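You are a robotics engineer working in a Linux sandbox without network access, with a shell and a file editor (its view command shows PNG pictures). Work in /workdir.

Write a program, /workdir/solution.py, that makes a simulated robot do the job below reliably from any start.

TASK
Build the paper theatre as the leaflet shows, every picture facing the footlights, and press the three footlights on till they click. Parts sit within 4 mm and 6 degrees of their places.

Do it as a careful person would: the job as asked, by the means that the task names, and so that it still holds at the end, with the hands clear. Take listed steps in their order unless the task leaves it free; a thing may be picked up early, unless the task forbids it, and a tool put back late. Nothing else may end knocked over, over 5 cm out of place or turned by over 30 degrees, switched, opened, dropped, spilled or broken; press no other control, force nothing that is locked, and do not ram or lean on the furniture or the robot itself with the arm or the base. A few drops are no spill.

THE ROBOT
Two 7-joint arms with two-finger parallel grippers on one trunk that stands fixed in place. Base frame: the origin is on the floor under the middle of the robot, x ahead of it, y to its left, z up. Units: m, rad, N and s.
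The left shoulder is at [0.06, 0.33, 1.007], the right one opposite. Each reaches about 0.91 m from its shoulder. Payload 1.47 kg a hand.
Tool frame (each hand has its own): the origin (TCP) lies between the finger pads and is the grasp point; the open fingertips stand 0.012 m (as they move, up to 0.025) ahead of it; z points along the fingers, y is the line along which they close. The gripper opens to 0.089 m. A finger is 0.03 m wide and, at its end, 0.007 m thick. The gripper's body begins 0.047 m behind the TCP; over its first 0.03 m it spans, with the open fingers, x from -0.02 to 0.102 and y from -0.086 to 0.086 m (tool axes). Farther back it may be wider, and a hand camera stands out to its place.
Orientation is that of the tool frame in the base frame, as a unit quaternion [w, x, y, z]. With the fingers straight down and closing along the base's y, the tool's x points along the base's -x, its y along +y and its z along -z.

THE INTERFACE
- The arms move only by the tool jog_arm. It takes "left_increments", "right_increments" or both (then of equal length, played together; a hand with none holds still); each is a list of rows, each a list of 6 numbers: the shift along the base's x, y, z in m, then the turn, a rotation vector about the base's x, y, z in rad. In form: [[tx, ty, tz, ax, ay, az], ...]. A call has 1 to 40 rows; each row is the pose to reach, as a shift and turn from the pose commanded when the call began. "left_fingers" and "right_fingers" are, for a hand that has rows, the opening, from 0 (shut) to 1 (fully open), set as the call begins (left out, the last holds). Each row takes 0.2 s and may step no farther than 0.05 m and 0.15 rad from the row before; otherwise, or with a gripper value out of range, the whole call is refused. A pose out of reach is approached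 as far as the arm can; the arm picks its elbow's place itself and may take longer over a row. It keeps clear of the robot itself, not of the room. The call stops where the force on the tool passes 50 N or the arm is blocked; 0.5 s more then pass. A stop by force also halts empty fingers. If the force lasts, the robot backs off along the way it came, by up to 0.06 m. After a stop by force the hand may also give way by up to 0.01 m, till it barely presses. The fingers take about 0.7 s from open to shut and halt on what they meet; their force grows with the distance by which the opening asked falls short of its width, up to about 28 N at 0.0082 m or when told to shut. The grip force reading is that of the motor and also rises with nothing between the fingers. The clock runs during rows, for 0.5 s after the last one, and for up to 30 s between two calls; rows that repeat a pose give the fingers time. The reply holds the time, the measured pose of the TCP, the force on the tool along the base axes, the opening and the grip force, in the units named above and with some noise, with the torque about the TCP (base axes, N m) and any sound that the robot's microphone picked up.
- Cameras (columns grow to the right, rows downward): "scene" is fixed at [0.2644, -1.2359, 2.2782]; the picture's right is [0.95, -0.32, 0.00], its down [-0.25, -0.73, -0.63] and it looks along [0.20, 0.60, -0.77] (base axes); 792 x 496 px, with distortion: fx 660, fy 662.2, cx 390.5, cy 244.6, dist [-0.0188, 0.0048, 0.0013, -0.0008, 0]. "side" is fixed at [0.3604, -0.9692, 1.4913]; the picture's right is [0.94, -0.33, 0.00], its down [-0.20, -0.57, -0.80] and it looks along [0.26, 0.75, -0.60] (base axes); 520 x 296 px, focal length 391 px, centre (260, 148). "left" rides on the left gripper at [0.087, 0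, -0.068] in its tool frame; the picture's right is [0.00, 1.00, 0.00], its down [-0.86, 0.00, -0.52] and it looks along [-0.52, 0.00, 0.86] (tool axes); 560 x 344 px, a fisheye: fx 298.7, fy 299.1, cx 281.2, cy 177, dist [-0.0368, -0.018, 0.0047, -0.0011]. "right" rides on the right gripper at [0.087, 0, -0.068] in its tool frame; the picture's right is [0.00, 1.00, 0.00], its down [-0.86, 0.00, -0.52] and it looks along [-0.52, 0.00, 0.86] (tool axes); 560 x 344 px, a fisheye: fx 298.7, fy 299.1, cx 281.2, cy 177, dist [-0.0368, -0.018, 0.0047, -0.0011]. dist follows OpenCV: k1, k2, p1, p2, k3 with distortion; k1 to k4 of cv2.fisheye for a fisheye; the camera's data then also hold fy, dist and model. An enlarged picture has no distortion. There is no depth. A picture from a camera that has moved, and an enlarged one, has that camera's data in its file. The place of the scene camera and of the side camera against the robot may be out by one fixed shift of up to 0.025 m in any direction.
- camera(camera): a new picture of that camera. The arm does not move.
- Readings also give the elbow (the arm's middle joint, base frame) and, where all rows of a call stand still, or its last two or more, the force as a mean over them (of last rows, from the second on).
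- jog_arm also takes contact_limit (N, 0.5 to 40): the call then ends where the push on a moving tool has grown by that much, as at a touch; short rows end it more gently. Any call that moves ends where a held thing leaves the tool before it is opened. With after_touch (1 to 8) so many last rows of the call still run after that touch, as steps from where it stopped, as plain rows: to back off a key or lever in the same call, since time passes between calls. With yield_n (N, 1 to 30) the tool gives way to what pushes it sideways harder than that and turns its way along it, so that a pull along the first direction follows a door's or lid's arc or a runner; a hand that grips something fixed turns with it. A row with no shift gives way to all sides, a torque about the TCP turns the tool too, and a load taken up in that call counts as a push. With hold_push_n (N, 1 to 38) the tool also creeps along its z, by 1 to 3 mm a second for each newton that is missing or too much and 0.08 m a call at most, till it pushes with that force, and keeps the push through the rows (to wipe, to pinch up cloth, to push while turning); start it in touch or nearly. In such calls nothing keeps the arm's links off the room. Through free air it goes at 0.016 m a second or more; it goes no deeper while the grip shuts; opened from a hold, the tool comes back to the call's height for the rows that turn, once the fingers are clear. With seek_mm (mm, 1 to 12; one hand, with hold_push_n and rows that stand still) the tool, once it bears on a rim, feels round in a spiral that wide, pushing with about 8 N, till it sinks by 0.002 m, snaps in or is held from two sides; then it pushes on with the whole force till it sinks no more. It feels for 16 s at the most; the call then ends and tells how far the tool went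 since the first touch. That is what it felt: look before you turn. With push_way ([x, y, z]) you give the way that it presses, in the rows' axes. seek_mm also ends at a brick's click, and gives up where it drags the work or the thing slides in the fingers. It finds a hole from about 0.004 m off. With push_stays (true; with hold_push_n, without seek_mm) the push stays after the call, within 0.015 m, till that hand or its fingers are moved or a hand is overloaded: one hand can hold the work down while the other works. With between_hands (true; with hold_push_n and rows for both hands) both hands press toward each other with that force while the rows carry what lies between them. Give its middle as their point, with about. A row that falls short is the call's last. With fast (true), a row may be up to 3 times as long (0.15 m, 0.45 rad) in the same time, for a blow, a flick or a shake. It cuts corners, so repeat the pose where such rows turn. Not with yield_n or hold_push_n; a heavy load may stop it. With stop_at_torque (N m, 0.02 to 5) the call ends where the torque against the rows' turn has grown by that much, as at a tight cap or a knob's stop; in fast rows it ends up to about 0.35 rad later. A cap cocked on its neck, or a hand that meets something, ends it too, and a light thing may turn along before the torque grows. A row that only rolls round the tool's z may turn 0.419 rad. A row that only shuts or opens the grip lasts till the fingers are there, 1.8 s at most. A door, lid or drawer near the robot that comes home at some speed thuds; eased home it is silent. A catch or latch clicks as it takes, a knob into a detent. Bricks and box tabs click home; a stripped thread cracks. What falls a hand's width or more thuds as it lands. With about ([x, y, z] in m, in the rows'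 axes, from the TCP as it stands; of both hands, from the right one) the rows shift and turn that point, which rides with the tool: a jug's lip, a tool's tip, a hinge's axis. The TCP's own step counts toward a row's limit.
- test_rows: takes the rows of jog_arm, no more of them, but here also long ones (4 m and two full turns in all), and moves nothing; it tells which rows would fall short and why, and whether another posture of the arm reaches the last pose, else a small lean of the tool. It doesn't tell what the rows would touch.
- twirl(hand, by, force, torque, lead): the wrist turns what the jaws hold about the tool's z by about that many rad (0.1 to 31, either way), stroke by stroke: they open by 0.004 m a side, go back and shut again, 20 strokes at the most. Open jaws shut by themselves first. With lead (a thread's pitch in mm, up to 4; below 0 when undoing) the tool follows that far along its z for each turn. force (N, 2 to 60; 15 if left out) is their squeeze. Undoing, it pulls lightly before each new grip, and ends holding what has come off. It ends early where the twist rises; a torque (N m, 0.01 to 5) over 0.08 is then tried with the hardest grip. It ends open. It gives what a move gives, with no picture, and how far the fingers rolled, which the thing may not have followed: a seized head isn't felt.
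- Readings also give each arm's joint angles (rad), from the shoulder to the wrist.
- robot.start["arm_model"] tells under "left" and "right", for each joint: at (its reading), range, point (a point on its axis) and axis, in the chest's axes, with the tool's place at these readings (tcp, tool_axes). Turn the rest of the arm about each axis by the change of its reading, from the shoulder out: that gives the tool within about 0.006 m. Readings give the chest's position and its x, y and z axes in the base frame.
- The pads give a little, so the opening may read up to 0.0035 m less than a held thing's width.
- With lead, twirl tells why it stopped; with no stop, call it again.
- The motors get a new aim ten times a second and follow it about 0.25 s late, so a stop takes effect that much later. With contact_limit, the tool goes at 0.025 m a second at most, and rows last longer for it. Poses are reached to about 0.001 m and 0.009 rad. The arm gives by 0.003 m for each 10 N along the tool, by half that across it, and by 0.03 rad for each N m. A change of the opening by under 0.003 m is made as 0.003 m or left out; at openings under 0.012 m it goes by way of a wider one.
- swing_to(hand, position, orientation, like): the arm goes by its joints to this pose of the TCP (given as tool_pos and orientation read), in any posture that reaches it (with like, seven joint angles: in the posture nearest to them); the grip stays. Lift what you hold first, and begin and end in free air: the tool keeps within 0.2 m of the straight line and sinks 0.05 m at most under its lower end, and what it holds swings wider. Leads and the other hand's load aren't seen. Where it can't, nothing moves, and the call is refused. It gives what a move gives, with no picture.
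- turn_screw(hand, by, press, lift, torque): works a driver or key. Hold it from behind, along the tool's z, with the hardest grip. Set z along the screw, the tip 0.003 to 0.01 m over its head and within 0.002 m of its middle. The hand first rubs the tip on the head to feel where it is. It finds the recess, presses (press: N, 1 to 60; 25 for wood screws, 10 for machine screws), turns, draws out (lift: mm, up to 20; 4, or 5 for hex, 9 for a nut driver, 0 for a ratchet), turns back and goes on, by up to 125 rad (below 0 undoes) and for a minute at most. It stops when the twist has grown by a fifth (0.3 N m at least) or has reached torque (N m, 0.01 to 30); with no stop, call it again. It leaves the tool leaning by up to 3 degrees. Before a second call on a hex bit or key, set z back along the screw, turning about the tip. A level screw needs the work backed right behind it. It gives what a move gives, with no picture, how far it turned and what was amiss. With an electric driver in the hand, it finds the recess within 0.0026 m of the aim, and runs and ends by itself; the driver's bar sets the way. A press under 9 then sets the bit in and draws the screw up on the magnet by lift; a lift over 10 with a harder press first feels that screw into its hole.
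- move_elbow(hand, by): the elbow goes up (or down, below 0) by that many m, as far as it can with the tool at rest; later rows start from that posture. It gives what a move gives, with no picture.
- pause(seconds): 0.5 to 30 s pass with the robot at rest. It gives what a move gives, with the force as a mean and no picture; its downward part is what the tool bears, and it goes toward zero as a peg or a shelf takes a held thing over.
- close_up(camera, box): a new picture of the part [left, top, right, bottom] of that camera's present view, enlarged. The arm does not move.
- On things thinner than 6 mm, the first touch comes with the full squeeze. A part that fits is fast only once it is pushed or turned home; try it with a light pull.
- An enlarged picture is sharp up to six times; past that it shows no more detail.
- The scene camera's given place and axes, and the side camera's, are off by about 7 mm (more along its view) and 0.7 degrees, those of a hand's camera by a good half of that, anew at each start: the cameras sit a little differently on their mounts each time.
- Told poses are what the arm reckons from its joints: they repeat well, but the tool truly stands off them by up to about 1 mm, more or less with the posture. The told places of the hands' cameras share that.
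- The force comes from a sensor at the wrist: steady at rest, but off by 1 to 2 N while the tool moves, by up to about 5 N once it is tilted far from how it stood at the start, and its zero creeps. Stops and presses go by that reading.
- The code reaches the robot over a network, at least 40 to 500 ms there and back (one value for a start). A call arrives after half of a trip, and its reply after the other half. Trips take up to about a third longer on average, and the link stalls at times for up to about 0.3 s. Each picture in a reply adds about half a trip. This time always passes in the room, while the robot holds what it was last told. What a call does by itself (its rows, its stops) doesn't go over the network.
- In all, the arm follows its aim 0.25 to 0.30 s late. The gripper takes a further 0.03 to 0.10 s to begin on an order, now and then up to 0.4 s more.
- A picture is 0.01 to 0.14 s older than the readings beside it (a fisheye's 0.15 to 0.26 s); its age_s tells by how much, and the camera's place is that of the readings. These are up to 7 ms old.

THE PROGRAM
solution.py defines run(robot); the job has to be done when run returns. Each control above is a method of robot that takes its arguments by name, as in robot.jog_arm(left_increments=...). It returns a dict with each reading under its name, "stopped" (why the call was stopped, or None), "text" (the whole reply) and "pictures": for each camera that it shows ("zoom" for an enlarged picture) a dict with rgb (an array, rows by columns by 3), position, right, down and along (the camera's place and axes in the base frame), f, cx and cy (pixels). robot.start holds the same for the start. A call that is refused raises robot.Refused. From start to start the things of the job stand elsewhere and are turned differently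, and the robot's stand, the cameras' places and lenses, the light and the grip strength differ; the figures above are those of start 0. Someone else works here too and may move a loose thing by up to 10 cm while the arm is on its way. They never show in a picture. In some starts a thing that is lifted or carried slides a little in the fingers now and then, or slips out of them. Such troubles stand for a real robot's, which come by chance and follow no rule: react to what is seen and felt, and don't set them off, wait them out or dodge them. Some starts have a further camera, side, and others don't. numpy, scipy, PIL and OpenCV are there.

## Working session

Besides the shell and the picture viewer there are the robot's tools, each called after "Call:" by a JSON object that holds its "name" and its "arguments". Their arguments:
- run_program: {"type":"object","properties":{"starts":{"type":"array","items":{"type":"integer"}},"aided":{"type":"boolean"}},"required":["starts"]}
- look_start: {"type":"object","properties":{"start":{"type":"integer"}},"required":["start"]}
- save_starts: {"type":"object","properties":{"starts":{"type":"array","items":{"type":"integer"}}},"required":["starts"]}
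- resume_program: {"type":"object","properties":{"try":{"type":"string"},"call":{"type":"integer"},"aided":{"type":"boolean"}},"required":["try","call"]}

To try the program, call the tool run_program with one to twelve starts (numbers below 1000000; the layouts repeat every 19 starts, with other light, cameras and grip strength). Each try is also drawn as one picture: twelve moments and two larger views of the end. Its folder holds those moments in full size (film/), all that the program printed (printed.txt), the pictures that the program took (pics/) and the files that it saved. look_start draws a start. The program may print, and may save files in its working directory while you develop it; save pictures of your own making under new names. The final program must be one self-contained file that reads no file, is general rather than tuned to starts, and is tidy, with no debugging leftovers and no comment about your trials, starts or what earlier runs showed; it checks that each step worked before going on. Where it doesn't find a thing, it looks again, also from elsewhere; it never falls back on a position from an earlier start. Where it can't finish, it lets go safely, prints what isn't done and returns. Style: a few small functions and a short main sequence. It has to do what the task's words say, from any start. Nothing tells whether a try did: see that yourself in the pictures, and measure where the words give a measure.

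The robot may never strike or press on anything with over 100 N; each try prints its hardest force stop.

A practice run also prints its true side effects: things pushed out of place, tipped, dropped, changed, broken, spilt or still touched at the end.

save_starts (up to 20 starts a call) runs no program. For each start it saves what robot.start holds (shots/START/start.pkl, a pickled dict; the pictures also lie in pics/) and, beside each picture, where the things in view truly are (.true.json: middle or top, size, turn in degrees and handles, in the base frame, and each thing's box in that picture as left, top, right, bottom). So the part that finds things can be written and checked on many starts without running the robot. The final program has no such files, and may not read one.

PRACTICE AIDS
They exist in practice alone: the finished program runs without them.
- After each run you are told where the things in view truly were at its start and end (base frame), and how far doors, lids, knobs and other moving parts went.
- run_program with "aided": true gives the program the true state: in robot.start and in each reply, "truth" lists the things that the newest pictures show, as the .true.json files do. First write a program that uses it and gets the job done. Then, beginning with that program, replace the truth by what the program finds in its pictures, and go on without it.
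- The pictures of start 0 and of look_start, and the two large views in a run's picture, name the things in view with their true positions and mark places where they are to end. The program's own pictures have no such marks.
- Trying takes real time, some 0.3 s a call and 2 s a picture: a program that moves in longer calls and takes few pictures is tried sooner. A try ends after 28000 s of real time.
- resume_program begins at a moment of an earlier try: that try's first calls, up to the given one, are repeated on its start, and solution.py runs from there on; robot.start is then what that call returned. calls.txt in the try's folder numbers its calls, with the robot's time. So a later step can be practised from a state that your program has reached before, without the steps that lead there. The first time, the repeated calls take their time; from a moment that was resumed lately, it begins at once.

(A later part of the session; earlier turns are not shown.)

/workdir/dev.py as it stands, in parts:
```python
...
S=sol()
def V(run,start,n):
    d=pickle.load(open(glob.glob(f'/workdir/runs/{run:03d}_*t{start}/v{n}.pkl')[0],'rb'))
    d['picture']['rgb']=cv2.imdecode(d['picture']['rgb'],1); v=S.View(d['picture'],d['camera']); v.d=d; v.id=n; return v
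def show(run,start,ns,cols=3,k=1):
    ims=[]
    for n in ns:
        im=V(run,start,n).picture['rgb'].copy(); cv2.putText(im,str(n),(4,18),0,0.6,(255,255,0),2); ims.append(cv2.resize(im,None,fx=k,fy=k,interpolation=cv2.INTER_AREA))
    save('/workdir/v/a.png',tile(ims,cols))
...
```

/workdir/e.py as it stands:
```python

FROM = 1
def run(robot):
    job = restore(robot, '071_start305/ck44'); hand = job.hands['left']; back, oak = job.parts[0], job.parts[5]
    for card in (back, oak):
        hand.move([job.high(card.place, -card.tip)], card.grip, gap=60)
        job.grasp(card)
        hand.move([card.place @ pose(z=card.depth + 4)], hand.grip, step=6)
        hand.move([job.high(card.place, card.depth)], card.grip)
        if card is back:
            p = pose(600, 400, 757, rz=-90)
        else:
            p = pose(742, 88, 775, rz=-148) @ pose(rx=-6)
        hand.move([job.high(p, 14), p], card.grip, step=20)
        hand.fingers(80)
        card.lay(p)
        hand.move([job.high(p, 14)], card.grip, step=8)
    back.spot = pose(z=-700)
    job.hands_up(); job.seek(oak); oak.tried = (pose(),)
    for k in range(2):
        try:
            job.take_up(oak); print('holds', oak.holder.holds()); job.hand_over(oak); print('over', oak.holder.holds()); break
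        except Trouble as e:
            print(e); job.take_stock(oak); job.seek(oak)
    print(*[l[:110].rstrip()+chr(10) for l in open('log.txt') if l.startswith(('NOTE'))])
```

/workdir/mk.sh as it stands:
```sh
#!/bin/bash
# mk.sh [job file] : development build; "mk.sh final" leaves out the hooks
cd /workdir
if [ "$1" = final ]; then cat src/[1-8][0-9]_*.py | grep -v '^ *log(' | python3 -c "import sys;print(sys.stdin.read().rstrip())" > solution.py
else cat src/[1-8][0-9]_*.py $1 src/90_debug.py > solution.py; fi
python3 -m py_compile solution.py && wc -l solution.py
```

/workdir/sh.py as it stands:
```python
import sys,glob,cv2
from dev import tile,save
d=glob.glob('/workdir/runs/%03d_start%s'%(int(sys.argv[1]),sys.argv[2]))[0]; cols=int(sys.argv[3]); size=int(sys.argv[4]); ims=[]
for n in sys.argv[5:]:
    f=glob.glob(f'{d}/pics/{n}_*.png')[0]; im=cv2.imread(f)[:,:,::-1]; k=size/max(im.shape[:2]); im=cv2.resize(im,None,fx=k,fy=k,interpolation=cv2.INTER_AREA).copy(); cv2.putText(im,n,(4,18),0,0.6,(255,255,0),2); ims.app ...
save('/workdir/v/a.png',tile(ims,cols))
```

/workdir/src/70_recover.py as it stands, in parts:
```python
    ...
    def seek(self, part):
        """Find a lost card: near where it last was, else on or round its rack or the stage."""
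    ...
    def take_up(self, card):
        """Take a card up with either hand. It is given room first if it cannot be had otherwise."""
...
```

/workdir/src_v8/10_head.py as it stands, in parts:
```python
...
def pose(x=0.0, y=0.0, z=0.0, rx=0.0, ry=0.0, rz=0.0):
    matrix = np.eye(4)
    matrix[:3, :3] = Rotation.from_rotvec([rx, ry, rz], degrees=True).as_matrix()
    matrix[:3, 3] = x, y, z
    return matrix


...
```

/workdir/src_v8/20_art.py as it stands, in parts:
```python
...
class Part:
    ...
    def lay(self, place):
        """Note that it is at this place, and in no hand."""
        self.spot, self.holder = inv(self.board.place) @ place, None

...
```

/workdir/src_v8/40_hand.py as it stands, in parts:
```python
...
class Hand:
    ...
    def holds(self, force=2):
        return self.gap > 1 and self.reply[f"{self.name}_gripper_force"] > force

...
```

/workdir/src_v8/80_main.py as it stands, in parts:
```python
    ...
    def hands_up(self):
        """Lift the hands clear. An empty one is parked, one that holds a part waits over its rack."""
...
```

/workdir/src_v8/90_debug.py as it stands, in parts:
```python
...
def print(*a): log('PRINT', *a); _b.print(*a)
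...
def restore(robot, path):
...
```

Call:
{"name": "resume_program", "arguments": {"try": "071_start305", "call": 44, "aided": true}}

```text
start 305: the program ran to its end; ended at 268 s after 67 calls; force stops 0; side effects: theatre oak r is still touched; picture: runs/073_start305/film.png
truly, at the start (base frame, m): theatre stage middle [0.665, -0.128, 0.758], turned 88.0 degrees; night sky backdrop middle [0.768, 0.135, 0.814], turned -90.0 degrees; pine cut-out middle [0.71, 0.21, 0.81], turned -90.0 degrees; pine cut-out middle [0.788, -0.469, 0.81], turned -83.0 degrees; cottage cut-out middle [0.645, -0.336, 0.782], turned -83.0 degrees; left oak cut-out middle [0.781, -0.401, 0.809], turned -83.0 degrees; right oak cut-out middle [0.708, 0.063, 0.809], turned -90.0 degrees; deer cut-out middle [0.645, 0.136, 0.785], turned -90.0 degrees; fern cut-out middle [0.645, 0.21, 0.77], turned -90.0 degrees; fern cut-out middle [0.663, -0.475, 0.77], turned -83.0 degrees; fox cut-out middle [0.645, 0.06, 0.774], turned -90.0 degrees; toadstool cut-out middle [0.654, -0.405, 0.769], turned -83.0 degrees; hare cut-out middle [0.59, 0.21, 0.773], turned -90.0 degrees; left curtain pillar middle [0.708, 0.133, 0.819], turned -90.0 degrees; right curtain pillar middle [0.771, -0.317, 0.819], turned -83.0 degrees; star crest middle [0.59, 0.105, 0.768], turned -90.0 degrees
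truly, at the end (base frame, m): theatre stage middle [0.665, -0.128, 0.758], turned 88.0 degrees; night sky backdrop middle [0.645, 0.378, 0.745], turned -77.0 degrees; pine cut-out middle [0.71, 0.21, 0.81], turned -90.0 degrees; pine cut-out middle [0.788, -0.469, 0.81], turned -83.0 degrees; cottage cut-out middle [0.645, -0.336, 0.782], turned -83.0 degrees; left oak cut-out middle [0.781, -0.401, 0.809], turned -83.0 degrees; right oak cut-out middle [0.715, 0.029, 1.098], turned -158.0 degrees; deer cut-out middle [0.643, 0.136, 0.785], turned -90.0 degrees; fern cut-out middle [0.645, 0.21, 0.77], turned -90.0 degrees; fern cut-out middle [0.663, -0.475, 0.77], turned -83.0 degrees; fox cut-out middle [0.645, 0.06, 0.774], turned -90.0 degrees; toadstool cut-out middle [0.654, -0.405, 0.769], turned -83.0 degrees; hare cut-out middle [0.59, 0.21, 0.773], turned -90.0 degrees; left curtain pillar middle [0.716, 0.148, 0.823], turned -89.0 degrees; right curtain pillar middle [0.771, -0.317, 0.819], turned -83.0 degrees; star crest middle [0.59, 0.105, 0.768], turned -90.0 degrees
holds True
over True
NOTE seek 0.71 [1, 2, 3, 4, 5, 6] [743.  92. 765.  51. -66. -92.]
 NOTE take left [ -2.  19.  88. 101. 101. -42.] 49 down -0.89
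 NOTE pivot 7 0.47 [1.5, -0.17, 0.14, -0.17, -2.29, -0.86]
 NOTE over right [ 29.  -0.  31. -69.  -0. 166.] z [ 0.2 -0.8 -0.5] [ 0.4  0.9 -0.3]
 NOTE met [-0.15, 0.22, -0.28] 38.999999999999986
```

```bash
cd /workdir && python3 -c "
from dev import *
show(73,305,[1,3,4,5],4,0.55)
for n in (1,5): print([(x['name'][:12],x['centre']) for x in V(73,305,n).d['truth'] if 'left curt' in x['name'] or 'right oak' in x['name']])
p=S.pose(743,92,765,51,-66,-92); print(p.round(2))"
```

```text
[('right oak cu', [0.698, 0.109, 0.78]), ('left curtain', [0.716, 0.148, 0.823])]
[('right oak cu', [0.698, 0.109, 0.78]), ('left curtain', [0.716, 0.148, 0.823])]
[[-3.00e-01  2.70e-01 -9.10e-01  7.43e+02]
 [-9.50e-01 -1.20e-01  2.80e-01  9.20e+01]
 [-4.00e-02  9.50e-01  3.00e-01  7.65e+02]
 [ 0.00e+00  0.00e+00  0.00e+00  1.00e+00]]
```

View /workdir/v/a.png

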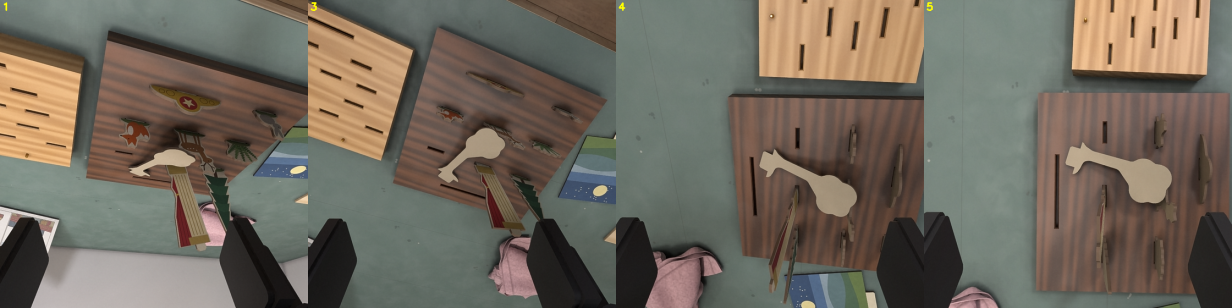

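```bash
cd /workdir && sed -i 's/p = pose(742, 88, 775, rz=-148) @ pose(rx=-6)/p = pose(722, 32, 774.5, rz=-72) @ pose(rx=-14)/; s/hand.fingers(80)/hand.fingers(30)/; s/job.hand_over(oak); print(.over., oak.holder.holds()); //; s/for k in range(2)/for k in range(1)/; s/print(e); job.take_stock.*/print(e)/; s/card.grip, step=8)/card.grip, step=16)/' e.py && ./mk.sh e.py
```

```text
1830 solution.py
```

Call:
{"name": "resume_program", "arguments": {"try": "071_start305", "call": 44, "aided": true}}

```text
start 305: the program ran to its end; ended at 132 s after 17 calls; force stops 0; side effects: none; picture: runs/074_start305/film.png
truly, at the start (base frame, m): theatre stage middle [0.665, -0.128, 0.758], turned 88.0 degrees; night sky backdrop middle [0.768, 0.135, 0.814], turned -90.0 degrees; pine cut-out middle [0.71, 0.21, 0.81], turned -90.0 degrees; pine cut-out middle [0.788, -0.469, 0.81], turned -83.0 degrees; cottage cut-out middle [0.645, -0.336, 0.782], turned -83.0 degrees; left oak cut-out middle [0.781, -0.401, 0.809], turned -83.0 degrees; right oak cut-out middle [0.708, 0.063, 0.809], turned -90.0 degrees; deer cut-out middle [0.645, 0.136, 0.785], turned -90.0 degrees; fern cut-out middle [0.645, 0.21, 0.77], turned -90.0 degrees; fern cut-out middle [0.663, -0.475, 0.77], turned -83.0 degrees; fox cut-out middle [0.645, 0.06, 0.774], turned -90.0 degrees; toadstool cut-out middle [0.654, -0.405, 0.769], turned -83.0 degrees; hare cut-out middle [0.59, 0.21, 0.773], turned -90.0 degrees; left curtain pillar middle [0.708, 0.133, 0.819], turned -90.0 degrees; right curtain pillar middle [0.771, -0.317, 0.819], turned -83.0 degrees; star crest middle [0.59, 0.105, 0.768], turned -90.0 degrees
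truly, at the end (base frame, m): theatre stage middle [0.665, -0.128, 0.758], turned 88.0 degrees; night sky backdrop middle [0.652, 0.379, 0.745], turned -75.0 degrees; pine cut-out middle [0.71, 0.21, 0.81], turned -90.0 degrees; pine cut-out middle [0.788, -0.469, 0.81], turned -83.0 degrees; cottage cut-out middle [0.645, -0.336, 0.782], turned -83.0 degrees; left oak cut-out middle [0.781, -0.401, 0.809], turned -83.0 degrees; right oak cut-out middle [0.768, 0.017, 0.763], turned -158.0 degrees; deer cut-out middle [0.645, 0.136, 0.785], turned -90.0 degrees; fern cut-out middle [0.645, 0.21, 0.77], turned -90.0 degrees; fern cut-out middle [0.663, -0.475, 0.77], turned -83.0 degrees; fox cut-out middle [0.645, 0.06, 0.774], turned -90.0 degrees; toadstool cut-out middle [0.654, -0.405, 0.769], turned -83.0 degrees; hare cut-out middle [0.59, 0.21, 0.773], turned -90.0 degrees; left curtain pillar middle [0.708, 0.133, 0.819], turned -90.0 degrees; right curtain pillar middle [0.771, -0.317, 0.819], turned -83.0 degrees; star crest middle [0.59, 0.105, 0.768], turned -90.0 degrees
<run_path>.Trouble: stopped in row 4 (left hand): the held thing left the tool; the commanded pose is now the measured one
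```

```bash
cd /workdir && tail -1 runs/074_start305/calls.txt; cat > e.py <<'E'

FROM = 1
def run(robot):
    job = restore(robot, '071_start305/ck44'); hand = job.hands['left']; back, oak = job.parts[0], job.parts[5]
    back.spot = pose(z=-700); oak.lay(pose(760, 30, 770))
    job.hands_up(); job.seek(oak); oak.tried = (pose(),)
    job.take_up(oak); print('holds', oak.holder.holds())
    print(*[l[:110].rstrip()+chr(10) for l in open('log.txt') if l.startswith(('NOTE'))])
E
./mk.sh e.py
```

```text
61 131.8 s jog_arm
1813 solution.py
```

Call:
{"name": "resume_program", "arguments": {"try": "074_start305", "call": 61, "aided": true}}

```text
start 305: the program ran to its end; ended at 292 s after 64 calls; force stops 0; side effects: none; picture: runs/075_start305/film.png
truly, at the start (base frame, m): theatre stage middle [0.665, -0.128, 0.758], turned 88.0 degrees; night sky backdrop middle [0.768, 0.135, 0.814], turned -90.0 degrees; pine cut-out middle [0.71, 0.21, 0.81], turned -90.0 degrees; pine cut-out middle [0.788, -0.469, 0.81], turned -83.0 degrees; cottage cut-out middle [0.645, -0.336, 0.782], turned -83.0 degrees; left oak cut-out middle [0.781, -0.401, 0.809], turned -83.0 degrees; right oak cut-out middle [0.708, 0.063, 0.809], turned -90.0 degrees; deer cut-out middle [0.645, 0.136, 0.785], turned -90.0 degrees; fern cut-out middle [0.645, 0.21, 0.77], turned -90.0 degrees; fern cut-out middle [0.663, -0.475, 0.77], turned -83.0 degrees; fox cut-out middle [0.645, 0.06, 0.774], turned -90.0 degrees; toadstool cut-out middle [0.654, -0.405, 0.769], turned -83.0 degrees; hare cut-out middle [0.59, 0.21, 0.773], turned -90.0 degrees; left curtain pillar middle [0.708, 0.133, 0.819], turned -90.0 degrees; right curtain pillar middle [0.771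, -0.317, 0.819], turned -83.0 degrees; star crest middle [0.59, 0.105, 0.768], turned -90.0 degrees
truly, at the end (base frame, m): theatre stage middle [0.665, -0.128, 0.758], turned 88.0 degrees; night sky backdrop middle [0.652, 0.375, 0.745], turned -75.0 degrees; pine cut-out middle [0.71, 0.21, 0.81], turned -90.0 degrees; pine cut-out middle [0.788, -0.469, 0.81], turned -83.0 degrees; cottage cut-out middle [0.645, -0.336, 0.782], turned -83.0 degrees; left oak cut-out middle [0.781, -0.401, 0.809], turned -83.0 degrees; right oak cut-out middle [0.611, 0.121, 0.76], turned 12.0 degrees; deer cut-out middle [0.645, 0.136, 0.785], turned -90.0 degrees; fern cut-out middle [0.645, 0.21, 0.77], turned -90.0 degrees; fern cut-out middle [0.663, -0.475, 0.77], turned -83.0 degrees; fox cut-out middle [0.645, 0.06, 0.774], turned -90.0 degrees; toadstool cut-out middle [0.654, -0.405, 0.769], turned -83.0 degrees; hare cut-out middle [0.59, 0.21, 0.773], turned -90.0 degrees; left curtain pillar middle [0.71, 0.133, 0.819], turned -90.0 degrees; right curtain pillar middle [0.771, -0.317, 0.819], turned -83.0 degrees; star crest middle [0.59, 0.105, 0.768], turned -90.0 degrees
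<run_path>.Trouble: the fingers missed the right oak
```

```bash
cd /workdir; grep "^NOTE" runs/075_start305/log.txt; grep -E "drag|take/" runs/075_start305/log.txt | sed 's/ q .*//' | cut -c1-190 | head -16; python3 -c "
from dev import *
show(75,305,[3,5],2,0.7)"
```

```text
NOTE seek 0.53 [1, 2, 3, 4, 5, 6] [602. 169. 760.  90.  11.   9.]
NOTE seek 0.69 [7, 8, 9, 10, 11, 12] [602. 169. 761.  89.  12.   9.]
NOTE take left [  6.  28.   0.  55. -12.  72.] 23 down -0.71
  #85 swing l try_swing/swing/take/take_up
  #87 t255.3 l take/take_up n3 at [596.1, 181.6, 954.5] e [-0.4, 0.2, -0.5, 0.3, -0.4, -0.0] F [-0.4, 0.6, -0.5] gap 35.2 0.1
  #88 t262.2 l take/take_up n5 at [596.5, 181.6, 804.4] e [-0.0, 0.2, -0.2, 0.3, -0.4, -0.0] F [-0.3, 0.6, -0.1] gap 35.2 0.1
  #89 t269.1 l take/take_up n33 at [608.4, 168.2, 787.0] e [-1.6, 1.3, 2.2, 0.0, -0.3, 0.0] F [-0.4, 0.7, -0.3] gap 35.2 0.1
  #90 t270.2 l fingers/shut/take/take_up n2 at [608.6, 168.4, 787.0] e [0.2, 0.2, 0.0, -0.0, 0.0, 0.0] F [-0.4, 0.9, -0.4] gap 35.2 0.1
  #91 t271.4 l fingers/shut/take/take_up n2 at [608.6, 168.3, 787.3] e [0.1, 0.0, 0.3, -0.0, 0.0, 0.0] F [-0.3, 0.5, 0.5] gap 28.1 0.0
  #92 t272.4 l fingers/shut/take/take_up n2 at [608.6, 168.3, 787.2] e [0.1, 0.0, 0.1, -0.0, 0.0, 0.0] F [-0.4, 0.8, -0.3] gap 31.9 0.1
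  #93 t273.7 l fingers/shut/take/take_up n2 at [608.6, 168.4, 787.3] e [0.1, 0.1, 0.2, -0.0, 0.0, 0.0] F [-0.4, 0.9, -0.1] gap 27.1 0.1
  #94 t274.7 l fingers/shut/take/take_up n2 at [608.6, 168.4, 787.3] e [0.0, 0.1, 0.1, -0.0, 0.0, 0.0] F [-0.4, 0.8, -0.2] gap 31.2 0.0
  #95 t276.0 l fingers/shut/take/take_up n2 at [608.6, 168.3, 787.5] e [0.0, -0.0, 0.3, -0.0, 0.0, 0.0] F [-0.4, 0.4, 0.1] gap 25.2 0.2
  #96 t277.2 l fingers/shut/take/take_up n2 at [609.2, 168.6, 787.1] e [0.6, 0.3, -0.2, -0.0, 0.0, 0.1] F [0.6, 1.1, 1.9] gap 28.8 0.1
  #97 t278.5 l fingers/shut/take/take_up n2 at [608.8, 168.4, 787.5] e [0.0, -0.0, 0.3, -0.1, 0.1, 0.0] F [-1.3, -0.2, 1.5] gap 24.4 0.7
  #98 t279.5 l fingers/shut/take/take_up n2 at [609.1, 169.0, 787.1] e [0.3, 0.6, -0.2, -0.1, 0.0, 0.0] F [0.2, 1.2, 1.7] gap 28.1 0.1
  #99 t280.8 l fingers/shut/take/take_up n2 at [608.4, 167.5, 788.3] e [-0.5, -1.1, 1.0, -0.1, -0.1, -0.1] F [-1.5, 0.8, 2.9] gap 22.8 1.4
  #100 t281.8 l fingers/shut/take/take_up n2 at [608.2, 168.4, 787.1] e [-0.5, 0.1, -0.5, -0.1, 0.0, 0.3] F [-0.6, 0.3, 0.1] gap 26.8 0.3
  #101 t283.0 l fingers/shut/take/take_up n2 at [609.1, 167.8, 788.9] e [0.5, -0.5, 1.5, -0.2, -0.1, 0.2] F [-1.8, 0.4, 2.9] gap 21.6 1.6
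```

View /workdir/v/a.png

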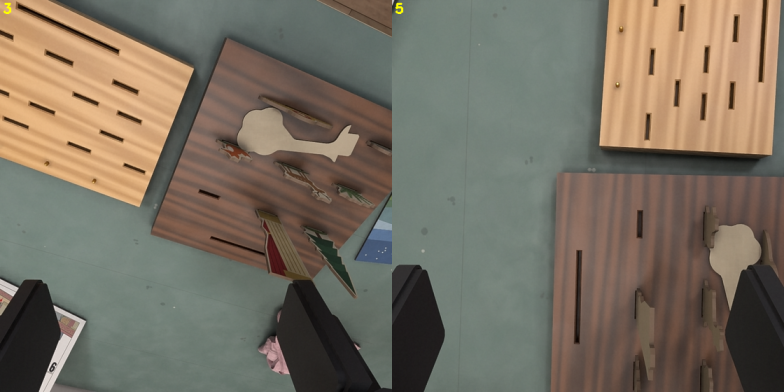

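```bash
cd /workdir && ./mk.sh final && python3 lint.py; awk 'length>110' solution.py; cp solution.py final_c.py; diff final_b.py final_c.py
```

```text
1696 solution.py
unused top []
long unpack 35
long solve_mount 26
long swivel 28
long draw_clear 28
attrs set, never read set()
1435c1435
<         fingers all round, and find it again. False if it has that room, or cannot be given it."""
---
>         fingers all round, if possible in easy reach, and find it again. False if it is left as it lies."""
1436a1437
>         middle, grip, nearest = apply(card.place, card.middle), from_above(hand.name), KDTree(others[:, :2])
1439d1439
<         nearest = KDTree(others[:, :2])
1443c1443
<             tools = [hand.within_reach(place, from_above(hand.name)) for place in (foot, pose(*shift) @ foot)]
---
>             tools = [hand.within_reach(place, grip) for place in (foot, pose(*shift) @ foot)]
1445c1445
<                     and self.ground(apply(card.place, card.middle) + shift + room / 2).min() > foot[2, 3] - 9
---
>                     and self.ground(middle + shift + room / 2).min() > foot[2, 3] - 9
1450,1451c1450,1454
<         shifts = sorted(box(range(-60, 61, 6), range(-60, 61, 6), [0]), key=norm)
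<         shift = next(filter(will_do, shifts), shifts[0])
---
>         def effort(shift):
>             return norm(shift) + 3 * max(0, hand.excess(pose(*middle + shift) @ grip) - 25)
> 
>         shifts = sorted(box(range(-60, 61, 6), range(-60, 61, 6), [0]), key=effort)
>         shift = next(filter(will_do, shifts), np.zeros(3))
```

Call:
{"name": "run_program", "arguments": {"starts": [312,313,314,315,316,317,318,319,320,321]}}

```text
start 312: the program ran to its end; ended at 1021 s after 521 calls; force stops 0; side effects: none; picture: runs/076_start312/film.png
truly, at the start (base frame, m): theatre stage middle [0.551, -0.098, 0.758], turned -93.0 degrees; night sky backdrop middle [0.668, 0.185, 0.814], turned -90.0 degrees; pine cut-out middle [0.61, 0.26, 0.81], turned -90.0 degrees; pine cut-out middle [0.67, -0.445, 0.81], turned -90.0 degrees; cottage cut-out middle [0.545, -0.295, 0.782], turned -90.0 degrees; left oak cut-out middle [0.672, -0.377, 0.809], turned -90.0 degrees; right oak cut-out middle [0.608, 0.113, 0.809], turned -90.0 degrees; deer cut-out middle [0.545, 0.186, 0.785], turned -90.0 degrees; fern cut-out middle [0.545, 0.26, 0.77], turned -90.0 degrees; fern cut-out middle [0.545, -0.435, 0.77], turned -90.0 degrees; fox cut-out middle [0.545, 0.11, 0.774], turned -90.0 degrees; toadstool cut-out middle [0.545, -0.365, 0.769], turned -90.0 degrees; hare cut-out middle [0.49, 0.26, 0.773], turned -90.0 degrees; left curtain pillar middle [0.608, 0.183, 0.819], turned -90.0 degrees; right curtain pillar middle [0.672, -0.292, 0.819], turned -90.0 degrees; star crest middle [0.49, 0.155, 0.768], turned -90.0 degrees
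truly, at the end (base frame, m): theatre stage middle [0.491, -0.095, 0.758], turned -91.0 degrees; night sky backdrop middle [0.559, -0.096, 0.825], turned -91.0 degrees; pine cut-out middle [0.533, -0.036, 0.821], turned -91.0 degrees; pine cut-out middle [0.532, -0.156, 0.821], turned -90.0 degrees; cottage cut-out middle [0.533, -0.091, 0.793], turned -91.0 degrees; left oak cut-out middle [0.508, -0.026, 0.82], turned -91.0 degrees; right oak cut-out middle [0.506, -0.165, 0.82], turned -90.0 degrees; deer cut-out middle [0.506, -0.121, 0.796], turned -91.0 degrees; fern cut-out middle [0.481, -0.035, 0.781], turned -91.0 degrees; fern cut-out middle [0.48, -0.155, 0.781], turned -91.0 degrees; fox cut-out middle [0.481, -0.082, 0.785], turned -91.0 degrees; toadstool cut-out middle [0.455, -0.057, 0.78], turned -90.0 degrees; hare cut-out middle [0.454, -0.126, 0.784], turned -91.0 degrees; left curtain pillar middle [0.456, -0.009, 0.83], turned -91.0 degrees; right curtain pillar middle [0.454, -0.181, 0.83], turned -90.0 degrees; star crest middle [0.455, -0.096, 0.923], turned -91.0 degrees
Trouble with the left footlight: the left footlight is not where it was
Trouble with the left footlight: the left footlight is not where it was
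Trouble with the left footlight: the left footlight is not where it was
Trouble with the left footlight: the left footlight is not where it was
Trouble with the left footlight: the left footlight is not where it was
Trouble with the left footlight: the left footlight is not where it was
Gave up: the left footlight could not be put in. Not put in: left footlight, middle footlight, right footlight.

start 313: the program ran to its end; ended at 1202 s after 617 calls; force stops 0; side effects: none; picture: runs/076_start313/film.png
truly, at the start (base frame, m): theatre stage middle [0.672, -0.048, 0.758], turned -86.0 degrees; night sky backdrop middle [0.773, 0.226, 0.814], turned -93.0 degrees; pine cut-out middle [0.719, 0.304, 0.81], turned -93.0 degrees; pine cut-out middle [0.783, -0.392, 0.81], turned -80.0 degrees; cottage cut-out middle [0.634, -0.266, 0.782], turned -80.0 degrees; left oak cut-out middle [0.773, -0.325, 0.809], turned -80.0 degrees; right oak cut-out middle [0.71, 0.156, 0.809], turned -93.0 degrees; deer cut-out middle [0.65, 0.233, 0.785], turned -93.0 degrees; fern cut-out middle [0.654, 0.307, 0.77], turned -93.0 degrees; fern cut-out middle [0.658, -0.404, 0.77], turned -80.0 degrees; fox cut-out middle [0.646, 0.157, 0.774], turned -93.0 degrees; toadstool cut-out middle [0.646, -0.335, 0.769], turned -80.0 degrees; hare cut-out middle [0.599, 0.31, 0.773], turned -93.0 degrees; left curtain pillar middle [0.713, 0.227, 0.819], turned -93.0 degrees; right curtain pillar middle [0.758, -0.241, 0.819], turned -80.0 degrees; star crest middle [0.594, 0.205, 0.768], turned -93.0 degrees
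truly, at the end (base frame, m): theatre stage middle [0.6, -0.059, 0.758], turned -90.0 degrees; night sky backdrop middle [0.668, -0.059, 0.825], turned -90.0 degrees; pine cut-out middle [0.643, 0.0, 0.821], turned -90.0 degrees; pine cut-out middle [0.641, -0.12, 0.821], turned -90.0 degrees; cottage cut-out middle [0.642, -0.055, 0.793], turned -90.0 degrees; left oak cut-out middle [0.616, 0.011, 0.82], turned -91.0 degrees; right oak cut-out middle [0.615, -0.129, 0.82], turned -90.0 degrees; deer cut-out middle [0.615, -0.084, 0.796], turned -90.0 degrees; fern cut-out middle [0.59, 0.001, 0.781], turned -90.0 degrees; fern cut-out middle [0.589, -0.119, 0.781], turned -90.0 degrees; fox cut-out middle [0.59, -0.045, 0.785], turned -90.0 degrees; toadstool cut-out middle [0.564, -0.02, 0.78], turned -91.0 degrees; hare cut-out middle [0.564, -0.089, 0.784], turned -90.0 degrees; left curtain pillar middle [0.565, 0.028, 0.83], turned -90.0 degrees; right curtain pillar middle [0.563, -0.146, 0.83], turned -91.0 degrees; star crest middle [0.563, -0.059, 0.923], turned -90.0 degrees
Trouble with the left pillar: stopped in row 4 (left hand): the held thing left the tool; the commanded pose is now the measured one
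Trouble with the beam: stopped in row 5 (right hand): the held thing left the tool; the commanded pose is now the measured one
Trouble with the beam: stopped in row 9 (right hand): the held thing left the tool; the commanded pose is now the measured one
The theatre is built and its footlights are on.

start 314: the program ran to its end; ended at 983 s after 495 calls; force stops 0; side effects: none; picture: runs/076_start314/film.png
truly, at the start (base frame, m): theatre stage middle [0.62, -0.203, 0.758], turned -3.0 degrees; night sky backdrop middle [0.718, 0.085, 0.814], turned -90.0 degrees; pine cut-out middle [0.66, 0.16, 0.81], turned -90.0 degrees; pine cut-out middle [0.716, -0.573, 0.81], turned -99.0 degrees; cottage cut-out middle [0.615, -0.407, 0.782], turned -99.0 degrees; left oak cut-out middle [0.728, -0.507, 0.809], turned -99.0 degrees; right oak cut-out middle [0.658, 0.013, 0.809], turned -90.0 degrees; deer cut-out middle [0.595, 0.086, 0.785], turned -90.0 degrees; fern cut-out middle [0.595, 0.16, 0.77], turned -90.0 degrees; fern cut-out middle [0.594, -0.545, 0.77], turned -99.0 degrees; fox cut-out middle [0.595, 0.01, 0.774], turned -90.0 degrees; toadstool cut-out middle [0.604, -0.476, 0.769], turned -99.0 degrees; hare cut-out middle [0.54, 0.16, 0.773], turned -90.0 degrees; left curtain pillar middle [0.658, 0.083, 0.819], turned -90.0 degrees; right curtain pillar middle [0.741, -0.423, 0.819], turned -99.0 degrees; star crest middle [0.54, 0.055, 0.768], turned -90.0 degrees
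truly, at the end (base frame, m): theatre stage middle [0.538, -0.192, 0.758], turned -87.0 degrees; night sky backdrop middle [0.606, -0.189, 0.825], turned -88.0 degrees; pine cut-out middle [0.578, -0.13, 0.821], turned -87.0 degrees; pine cut-out middle [0.583, -0.251, 0.821], turned -88.0 degrees; cottage cut-out middle [0.58, -0.186, 0.793], turned -87.0 degrees; left oak cut-out middle [0.551, -0.122, 0.82], turned -87.0 degrees; right oak cut-out middle [0.557, -0.261, 0.82], turned -87.0 degrees; deer cut-out middle [0.555, -0.217, 0.796], turned -87.0 degrees; fern cut-out middle [0.525, -0.132, 0.781], turned -87.0 degrees; fern cut-out middle [0.531, -0.253, 0.781], turned -87.0 degrees; fox cut-out middle [0.528, -0.179, 0.785], turned -87.0 degrees; toadstool cut-out middle [0.5, -0.156, 0.78], turned -87.0 degrees; hare cut-out middle [0.504, -0.224, 0.784], turned -87.0 degrees; left curtain pillar middle [0.498, -0.107, 0.83], turned -88.0 degrees; right curtain pillar middle [0.506, -0.28, 0.83], turned -87.0 degrees; star crest middle [0.502, -0.192, 0.923], turned -88.0 degrees
The theatre is built and its footlights are on.

start 315: the program ran to its end; ended at 818 s after 471 calls; force stops 0; side effects: none; picture: runs/076_start315/film.png
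truly, at the start (base frame, m): theatre stage middle [0.619, -0.046, 0.758], turned -94.0 degrees; night sky backdrop middle [0.726, 0.226, 0.814], turned -94.0 degrees; pine cut-out middle [0.673, 0.305, 0.81], turned -94.0 degrees; pine cut-out middle [0.725, -0.399, 0.81], turned -92.0 degrees; cottage cut-out middle [0.606, -0.244, 0.782], turned -92.0 degrees; left oak cut-out middle [0.729, -0.331, 0.809], turned -92.0 degrees; right oak cut-out middle [0.661, 0.158, 0.809], turned -94.0 degrees; deer cut-out middle [0.603, 0.235, 0.785], turned -94.0 degrees; fern cut-out middle [0.608, 0.309, 0.77], turned -94.0 degrees; fern cut-out middle [0.6, -0.384, 0.77], turned -92.0 degrees; fox cut-out middle [0.598, 0.16, 0.774], turned -94.0 degrees; toadstool cut-out middle [0.603, -0.314, 0.769], turned -92.0 degrees; hare cut-out middle [0.554, 0.313, 0.773], turned -94.0 degrees; left curtain pillar middle [0.666, 0.228, 0.819], turned -94.0 degrees; right curtain pillar middle [0.733, -0.246, 0.819], turned -92.0 degrees; star crest middle [0.546, 0.209, 0.768], turned -94.0 degrees
truly, at the end (base frame, m): theatre stage middle [0.557, -0.041, 0.758], turned -91.0 degrees; night sky backdrop middle [0.625, -0.041, 0.825], turned -91.0 degrees; pine cut-out middle [0.6, 0.019, 0.821], turned -91.0 degrees; pine cut-out middle [0.599, -0.101, 0.821], turned -91.0 degrees; cottage cut-out middle [0.599, -0.036, 0.793], turned -91.0 degrees; left oak cut-out middle [0.574, 0.029, 0.82], turned -91.0 degrees; right oak cut-out middle [0.573, -0.11, 0.82], turned -91.0 degrees; deer cut-out middle [0.573, -0.066, 0.796], turned -91.0 degrees; fern cut-out middle [0.548, 0.02, 0.781], turned -91.0 degrees; fern cut-out middle [0.547, -0.101, 0.781], turned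 -91.0 degrees; fox cut-out middle [0.548, -0.027, 0.785], turned -91.0 degrees; toadstool cut-out middle [0.522, -0.002, 0.78], turned -90.0 degrees; hare cut-out middle [0.521, -0.071, 0.784], turned -91.0 degrees; left curtain pillar middle [0.522, 0.047, 0.83], turned -91.0 degrees; right curtain pillar middle [0.52, -0.126, 0.83], turned -90.0 degrees; star crest middle [0.521, -0.039, 0.923], turned -90.0 degrees
The theatre is built and its footlights are on.

start 316: the program ran to its end; ended at 1183 s after 577 calls; force stops 0; side effects: none; picture: runs/076_start316/film.png
truly, at the start (base frame, m): theatre stage middle [0.656, -0.086, 0.758], turned 164.0 degrees; night sky backdrop middle [0.768, 0.185, 0.814], turned -90.0 degrees; pine cut-out middle [0.71, 0.26, 0.81], turned -90.0 degrees; pine cut-out middle [0.773, -0.432, 0.81], turned -90.0 degrees; cottage cut-out middle [0.648, -0.282, 0.782], turned -90.0 degrees; left oak cut-out middle [0.775, -0.365, 0.809], turned -90.0 degrees; right oak cut-out middle [0.708, 0.113, 0.809], turned -90.0 degrees; deer cut-out middle [0.645, 0.186, 0.785], turned -90.0 degrees; fern cut-out middle [0.645, 0.26, 0.77], turned -90.0 degrees; fern cut-out middle [0.648, -0.422, 0.77], turned -90.0 degrees; fox cut-out middle [0.645, 0.11, 0.774], turned -90.0 degrees; toadstool cut-out middle [0.648, -0.352, 0.769], turned -90.0 degrees; hare cut-out middle [0.59, 0.26, 0.773], turned -90.0 degrees; left curtain pillar middle [0.708, 0.183, 0.819], turned -90.0 degrees; right curtain pillar middle [0.775, -0.28, 0.819], turned -90.0 degrees; star crest middle [0.59, 0.155, 0.768], turned -90.0 degrees
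truly, at the end (base frame, m): theatre stage middle [0.59, -0.09, 0.758], turned -93.0 degrees; night sky backdrop middle [0.658, -0.093, 0.825], turned -93.0 degrees; pine cut-out middle [0.635, -0.032, 0.821], turned -93.0 degrees; pine cut-out middle [0.629, -0.152, 0.821], turned -93.0 degrees; cottage cut-out middle [0.633, -0.087, 0.793], turned -93.0 degrees; left oak cut-out middle [0.61, -0.021, 0.82], turned -93.0 degrees; right oak cut-out middle [0.603, -0.16, 0.82], turned -93.0 degrees; deer cut-out middle [0.605, -0.115, 0.796], turned -93.0 degrees; fern cut-out middle [0.583, -0.029, 0.781], turned -93.0 degrees; fern cut-out middle [0.577, -0.149, 0.781], turned -93.0 degrees; fox cut-out middle [0.581, -0.075, 0.785], turned -93.0 degrees; toadstool cut-out middle [0.556, -0.05, 0.78], turned -93.0 degrees; hare cut-out middle [0.553, -0.118, 0.784], turned -93.0 degrees; left curtain pillar middle [0.558, -0.002, 0.83], turned -93.0 degrees; right curtain pillar middle [0.55, -0.175, 0.83], turned -93.0 degrees; star crest middle [0.554, -0.088, 0.923], turned -92.0 degrees
Trouble with the right fern: stopped in row 7 (right hand): the held thing left the tool; the commanded pose is now the measured one
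The theatre is built and its footlights are on.

start 317: the program ran to its end; ended at 1153 s after 576 calls; force stops 0; side effects: none; picture: runs/076_start317/film.png
truly, at the start (base frame, m): theatre stage middle [0.603, -0.222, 0.758], turned 9.0 degrees; night sky backdrop middle [0.718, 0.085, 0.814], turned -90.0 degrees; pine cut-out middle [0.66, 0.16, 0.81], turned -90.0 degrees; pine cut-out middle [0.731, -0.549, 0.81], turned -86.0 degrees; cottage cut-out middle [0.597, -0.408, 0.782], turned -86.0 degrees; left oak cut-out middle [0.728, -0.482, 0.809], turned -86.0 degrees; right oak cut-out middle [0.658, 0.013, 0.809], turned -90.0 degrees; deer cut-out middle [0.595, 0.086, 0.785], turned -90.0 degrees; fern cut-out middle [0.595, 0.16, 0.77], turned -90.0 degrees; fern cut-out middle [0.606, -0.547, 0.77], turned -86.0 degrees; fox cut-out middle [0.595, 0.01, 0.774], turned -90.0 degrees; toadstool cut-out middle [0.601, -0.478, 0.769], turned -86.0 degrees; hare cut-out middle [0.54, 0.16, 0.773], turned -90.0 degrees; left curtain pillar middle [0.658, 0.083, 0.819], turned -90.0 degrees; right curtain pillar middle [0.723, -0.397, 0.819], turned -86.0 degrees; star crest middle [0.54, 0.055, 0.768], turned -90.0 degrees
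truly, at the end (base frame, m): theatre stage middle [0.542, -0.194, 0.758], turned -90.0 degrees; night sky backdrop middle [0.61, -0.194, 0.825], turned -90.0 degrees; pine cut-out middle [0.584, -0.133, 0.821], turned -90.0 degrees; pine cut-out middle [0.585, -0.254, 0.821], turned -90.0 degrees; cottage cut-out middle [0.584, -0.188, 0.793], turned -90.0 degrees; left oak cut-out middle [0.557, -0.124, 0.82], turned -90.0 degrees; right oak cut-out middle [0.557, -0.264, 0.82], turned -90.0 degrees; deer cut-out middle [0.558, -0.219, 0.796], turned -90.0 degrees; fern cut-out middle [0.531, -0.134, 0.781], turned -90.0 degrees; fern cut-out middle [0.533, -0.254, 0.781], turned -90.0 degrees; fox cut-out middle [0.532, -0.18, 0.785], turned -90.0 degrees; toadstool cut-out middle [0.506, -0.157, 0.78], turned -90.0 degrees; hare cut-out middle [0.506, -0.225, 0.784], turned -90.0 degrees; left curtain pillar middle [0.505, -0.107, 0.83], turned -90.0 degrees; right curtain pillar middle [0.507, -0.281, 0.83], turned -90.0 degrees; star crest middle [0.506, -0.195, 0.923], turned -89.0 degrees
Trouble with the left pillar: stopped in row 4 (left hand): the held thing left the tool; the commanded pose is now the measured one
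The theatre is built and its footlights are on.

start 318: the program ran to its end; ended at 840 s after 473 calls; force stops 0; side effects: none; picture: runs/076_start318/film.png
truly, at the start (base frame, m): theatre stage middle [0.619, -0.091, 0.758], turned -97.0 degrees; night sky backdrop middle [0.718, 0.185, 0.814], turned -90.0 degrees; pine cut-out middle [0.66, 0.26, 0.81], turned -90.0 degrees; pine cut-out middle [0.733, -0.457, 0.81], turned -91.0 degrees; cottage cut-out middle [0.61, -0.305, 0.782], turned -91.0 degrees; left oak cut-out middle [0.736, -0.389, 0.809], turned -91.0 degrees; right oak cut-out middle [0.658, 0.113, 0.809], turned -90.0 degrees; deer cut-out middle [0.595, 0.186, 0.785], turned -90.0 degrees; fern cut-out middle [0.595, 0.26, 0.77], turned -90.0 degrees; fern cut-out middle [0.608, -0.445, 0.77], turned -91.0 degrees; fox cut-out middle [0.595, 0.11, 0.774], turned -90.0 degrees; toadstool cut-out middle [0.609, -0.375, 0.769], turned -91.0 degrees; hare cut-out middle [0.54, 0.26, 0.773], turned -90.0 degrees; left curtain pillar middle [0.658, 0.183, 0.819], turned -90.0 degrees; right curtain pillar middle [0.738, -0.304, 0.819], turned -91.0 degrees; star crest middle [0.54, 0.155, 0.768], turned -90.0 degrees
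truly, at the end (base frame, m): theatre stage middle [0.546, -0.092, 0.758], turned -90.0 degrees; night sky backdrop middle [0.614, -0.093, 0.825], turned -90.0 degrees; pine cut-out middle [0.588, -0.032, 0.821], turned -90.0 degrees; pine cut-out middle [0.588, -0.153, 0.821], turned -90.0 degrees; cottage cut-out middle [0.588, -0.088, 0.793], turned -90.0 degrees; left oak cut-out middle [0.563, -0.022, 0.82], turned -90.0 degrees; right oak cut-out middle [0.562, -0.162, 0.82], turned -90.0 degrees; deer cut-out middle [0.562, -0.118, 0.796], turned -90.0 degrees; fern cut-out middle [0.536, -0.032, 0.781], turned -90.0 degrees; fern cut-out middle [0.536, -0.152, 0.781], turned -90.0 degrees; fox cut-out middle [0.537, -0.079, 0.785], turned -90.0 degrees; toadstool cut-out middle [0.51, -0.054, 0.78], turned -90.0 degrees; hare cut-out middle [0.51, -0.123, 0.784], turned -90.0 degrees; left curtain pillar middle [0.511, -0.006, 0.83], turned -90.0 degrees; right curtain pillar middle [0.51, -0.179, 0.83], turned -90.0 degrees; star crest middle [0.51, -0.092, 0.923], turned -90.0 degrees
The theatre is built and its footlights are on.

start 319: the program ran to its end; ended at 913 s after 494 calls; force stops 0; side effects: none; picture: runs/076_start319/film.png
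truly, at the start (base frame, m): theatre stage middle [0.701, -0.103, 0.758], turned -89.0 degrees; night sky backdrop middle [0.779, 0.182, 0.814], turned -89.0 degrees; pine cut-out middle [0.72, 0.256, 0.81], turned -89.0 degrees; pine cut-out middle [0.77, -0.445, 0.81], turned -90.0 degrees; cottage cut-out middle [0.645, -0.295, 0.782], turned -90.0 degrees; left oak cut-out middle [0.772, -0.377, 0.809], turned -90.0 degrees; right oak cut-out middle [0.72, 0.108, 0.809], turned -89.0 degrees; deer cut-out middle [0.656, 0.181, 0.785], turned -89.0 degrees; fern cut-out middle [0.655, 0.255, 0.77], turned -89.0 degrees; fern cut-out middle [0.645, -0.435, 0.77], turned -90.0 degrees; fox cut-out middle [0.656, 0.105, 0.774], turned -89.0 degrees; toadstool cut-out middle [0.645, -0.365, 0.769], turned -90.0 degrees; hare cut-out middle [0.6, 0.255, 0.773], turned -89.0 degrees; left curtain pillar middle [0.719, 0.179, 0.819], turned -89.0 degrees; right curtain pillar middle [0.772, -0.293, 0.819], turned -90.0 degrees; star crest middle [0.601, 0.15, 0.768], turned -89.0 degrees
truly, at the end (base frame, m): theatre stage middle [0.598, -0.094, 0.758], turned -92.0 degrees; night sky backdrop middle [0.666, -0.098, 0.825], turned -92.0 degrees; pine cut-out middle [0.643, -0.037, 0.821], turned -92.0 degrees; pine cut-out middle [0.637, -0.156, 0.821], turned -92.0 degrees; cottage cut-out middle [0.64, -0.091, 0.793], turned -92.0 degrees; left oak cut-out middle [0.617, -0.026, 0.82], turned -92.0 degrees; right oak cut-out middle [0.611, -0.164, 0.82], turned -92.0 degrees; deer cut-out middle [0.613, -0.12, 0.796], turned -92.0 degrees; fern cut-out middle [0.59, -0.034, 0.781], turned -92.0 degrees; fern cut-out middle [0.585, -0.154, 0.781], turned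 -92.0 degrees; fox cut-out middle [0.589, -0.08, 0.785], turned -92.0 degrees; toadstool cut-out middle [0.564, -0.055, 0.78], turned -92.0 degrees; hare cut-out middle [0.561, -0.123, 0.784], turned -92.0 degrees; left curtain pillar middle [0.565, -0.006, 0.83], turned -92.0 degrees; right curtain pillar middle [0.558, -0.179, 0.83], turned -92.0 degrees; star crest middle [0.562, -0.094, 0.923], turned -92.0 degrees
The theatre is built and its footlights are on.

start 320: the program ran to its end; ended at 1109 s after 503 calls; force stops 0; side effects: none; picture: runs/076_start320/film.png
truly, at the start (base frame, m): theatre stage middle [0.635, -0.036, 0.758], turned 15.0 degrees; night sky backdrop middle [0.718, 0.235, 0.814], turned -90.0 degrees; pine cut-out middle [0.66, 0.31, 0.81], turned -90.0 degrees; pine cut-out middle [0.732, -0.419, 0.81], turned -88.0 degrees; cottage cut-out middle [0.603, -0.273, 0.782], turned -88.0 degrees; left oak cut-out middle [0.732, -0.351, 0.809], turned -88.0 degrees; right oak cut-out middle [0.658, 0.163, 0.809], turned -90.0 degrees; deer cut-out middle [0.595, 0.236, 0.785], turned -90.0 degrees; fern cut-out middle [0.595, 0.31, 0.77], turned -90.0 degrees; fern cut-out middle [0.607, -0.413, 0.77], turned -88.0 degrees; fox cut-out middle [0.595, 0.16, 0.774], turned -90.0 degrees; toadstool cut-out middle [0.605, -0.343, 0.769], turned -88.0 degrees; hare cut-out middle [0.54, 0.31, 0.773], turned -90.0 degrees; left curtain pillar middle [0.658, 0.233, 0.819], turned -90.0 degrees; right curtain pillar middle [0.729, -0.266, 0.819], turned -88.0 degrees; star crest middle [0.54, 0.205, 0.768], turned -90.0 degrees
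truly, at the end (base frame, m): theatre stage middle [0.535, -0.051, 0.758], turned -90.0 degrees; night sky backdrop middle [0.603, -0.051, 0.825], turned -90.0 degrees; pine cut-out middle [0.577, 0.009, 0.821], turned -90.0 degrees; pine cut-out middle [0.577, -0.111, 0.821], turned -90.0 degrees; cottage cut-out middle [0.577, -0.045, 0.793], turned -90.0 degrees; left oak cut-out middle [0.551, 0.018, 0.82], turned -90.0 degrees; right oak cut-out middle [0.551, -0.12, 0.82], turned -90.0 degrees; deer cut-out middle [0.551, -0.076, 0.796], turned -90.0 degrees; fern cut-out middle [0.525, 0.009, 0.781], turned -90.0 degrees; fern cut-out middle [0.525, -0.111, 0.781], turned -90.0 degrees; fox cut-out middle [0.525, -0.037, 0.785], turned -90.0 degrees; toadstool cut-out middle [0.499, -0.013, 0.78], turned -90.0 degrees; hare cut-out middle [0.499, -0.081, 0.784], turned -90.0 degrees; left curtain pillar middle [0.499, 0.035, 0.83], turned -90.0 degrees; right curtain pillar middle [0.499, -0.137, 0.83], turned -90.0 degrees; star crest middle [0.5, -0.05, 0.923], turned -90.0 degrees
The theatre is built and its footlights are on.

start 321: the program ran to its end; ended at 2105 s after 1026 calls; force stops 0; side effects: none; picture: runs/076_start321/film.png
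truly, at the start (base frame, m): theatre stage middle [0.58, -0.097, 0.758], turned -96.0 degrees; night sky backdrop middle [0.689, 0.175, 0.814], turned -90.0 degrees; pine cut-out middle [0.631, 0.25, 0.81], turned -90.0 degrees; pine cut-out middle [0.674, -0.473, 0.81], turned -93.0 degrees; cottage cut-out middle [0.556, -0.318, 0.782], turned -93.0 degrees; left oak cut-out middle [0.679, -0.406, 0.809], turned -93.0 degrees; right oak cut-out middle [0.628, 0.103, 0.809], turned -90.0 degrees; deer cut-out middle [0.565, 0.176, 0.785], turned -90.0 degrees; fern cut-out middle [0.566, 0.25, 0.77], turned -90.0 degrees; fern cut-out middle [0.55, -0.458, 0.77], turned -93.0 degrees; fox cut-out middle [0.565, 0.1, 0.774], turned -90.0 degrees; toadstool cut-out middle [0.553, -0.388, 0.769], turned -93.0 degrees; hare cut-out middle [0.511, 0.251, 0.773], turned -90.0 degrees; left curtain pillar middle [0.628, 0.173, 0.819], turned -90.0 degrees; right curtain pillar middle [0.683, -0.321, 0.819], turned -93.0 degrees; star crest middle [0.51, 0.146, 0.768], turned -90.0 degrees
truly, at the end (base frame, m): theatre stage middle [0.506, -0.105, 0.758], turned -90.0 degrees; night sky backdrop middle [0.574, -0.105, 0.825], turned -90.0 degrees; pine cut-out middle [0.548, -0.045, 0.821], turned -90.0 degrees; pine cut-out middle [0.548, -0.164, 0.821], turned -90.0 degrees; cottage cut-out middle [0.548, -0.1, 0.793], turned -90.0 degrees; left oak cut-out middle [0.525, -0.036, 0.82], turned -90.0 degrees; right oak cut-out middle [0.524, -0.174, 0.82], turned -90.0 degrees; deer cut-out middle [0.521, -0.13, 0.796], turned -90.0 degrees; fern cut-out middle [0.496, -0.045, 0.781], turned -90.0 degrees; fern cut-out middle [0.495, -0.165, 0.781], turned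 -90.0 degrees; fox cut-out middle [0.496, -0.091, 0.785], turned -90.0 degrees; toadstool cut-out middle [0.47, -0.066, 0.78], turned -90.0 degrees; hare cut-out middle [0.469, -0.135, 0.784], turned -90.0 degrees; left curtain pillar middle [0.47, -0.018, 0.83], turned -90.0 degrees; right curtain pillar middle [0.469, -0.191, 0.83], turned -90.0 degrees; star crest middle [0.452, 0.044, 0.741], turned 127.0 degrees
Trouble with the left oak: stopped in row 5 (right hand): the held thing left the tool; the commanded pose is now the measured one
Trouble with the left fern: stopped in row 4 (left hand): the held thing left the tool; the commanded pose is now the measured one
Trouble with the left fern: no hand can get at the left fern
Trouble with the left fern: the left fern does not go in
Trouble with the right pillar: stopped in row 4 (right hand): the held thing left the tool; the commanded pose is now the measured one
Trouble with the crest: stopped in row 4 (left hand): the held thing left the tool; the commanded pose is now the measured one
Trouble with the crest: the crest is no longer in the fingers
Trouble with the crest: the fingers missed the crest
Trouble with the crest: the fingers missed the crest
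Trouble with the crest: stopped in row 4 (left hand): the held thing left the tool; the commanded pose is now the measured one
Trouble with the crest: the fingers missed the crest
Gave up: the crest could not be put in. Not put in: crest, left footlight, middle footlight, right footlight.
```

```bash
cd /workdir; ls runs/076_start312/pics | grep png | sort -n | tail -38 | tr '\n' ' '; python3 sh.py 76 312 4 380 $(ls runs/076_start312/pics | grep png | sort -n | tail -8 | cut -d_ -f1); echo; ls runs/076_start321/pics | grep png | sort -n | tail -70 | tr '\n' ' '
```

```text
428_zoom.png 432_zoom.png 434_zoom.png 445_zoom.png 446_zoom.png 455_zoom.png 456_zoom.png 464_zoom.png 469_right.png 471_zoom.png 473_zoom.png 476_zoom.png 479_zoom.png 486_zoom.png 491_right.png 493_zoom.png 495_zoom.png 498_zoom.png 501_zoom.png 508_zoom.png 513_right.png 515_zoom.png 517_zoom.png 520_zoom.png 523_zoom.png 529_zoom.png 535_right.png 537_zoom.png 539_zoom.png 542_zoom.png 545_zoom.png 551_zoom.png 557_right.png 559_zoom.png 561_zoom.png 564_zoom.png 567_zoom.png 573_zoom.png 
721_zoom.png 731_zoom.png 732_zoom.png 741_zoom.png 742_zoom.png 746_zoom.png 748_zoom.png 760_left.png 762_zoom.png 764_zoom.png 768_zoom.png 771_zoom.png 775_zoom.png 778_zoom.png 781_zoom.png 784_zoom.png 787_zoom.png 811_left.png 821_left.png 823_zoom.png 825_zoom.png 829_zoom.png 832_zoom.png 835_zoom.png 838_zoom.png 841_zoom.png 844_zoom.png 848_zoom.png 856_zoom.png 859_zoom.png 862_zoom.png 865_zoom.png 868_zoom.png 871_zoom.png 902_left.png 904_zoom.png 906_zoom.png 910_zoom.png 913_zoom.png 916_zoom.png 919_zoom.png 923_zoom.png 926_zoom.png 929_zoom.png 937_zoom.png 940_zoom.png 943_zoom.png 946_zoom.png 949_zoom.png 952_zoom.png 983_left.png 985_zoom.png 987_zoom.png 991_zoom.png 994_zoom.png 997_zoom.png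 1000_zoom.png 1003_zoom.png 1006_zoom.png 1009_zoom.png 1038_left.png 1040_zoom.png 1042_zoom.png 1046_zoom.png 1049_zoom.png 1052_zoom.png 1055_zoom.png 1058_zoom.png 1061_zoom.png 1064_zoom.png 
```

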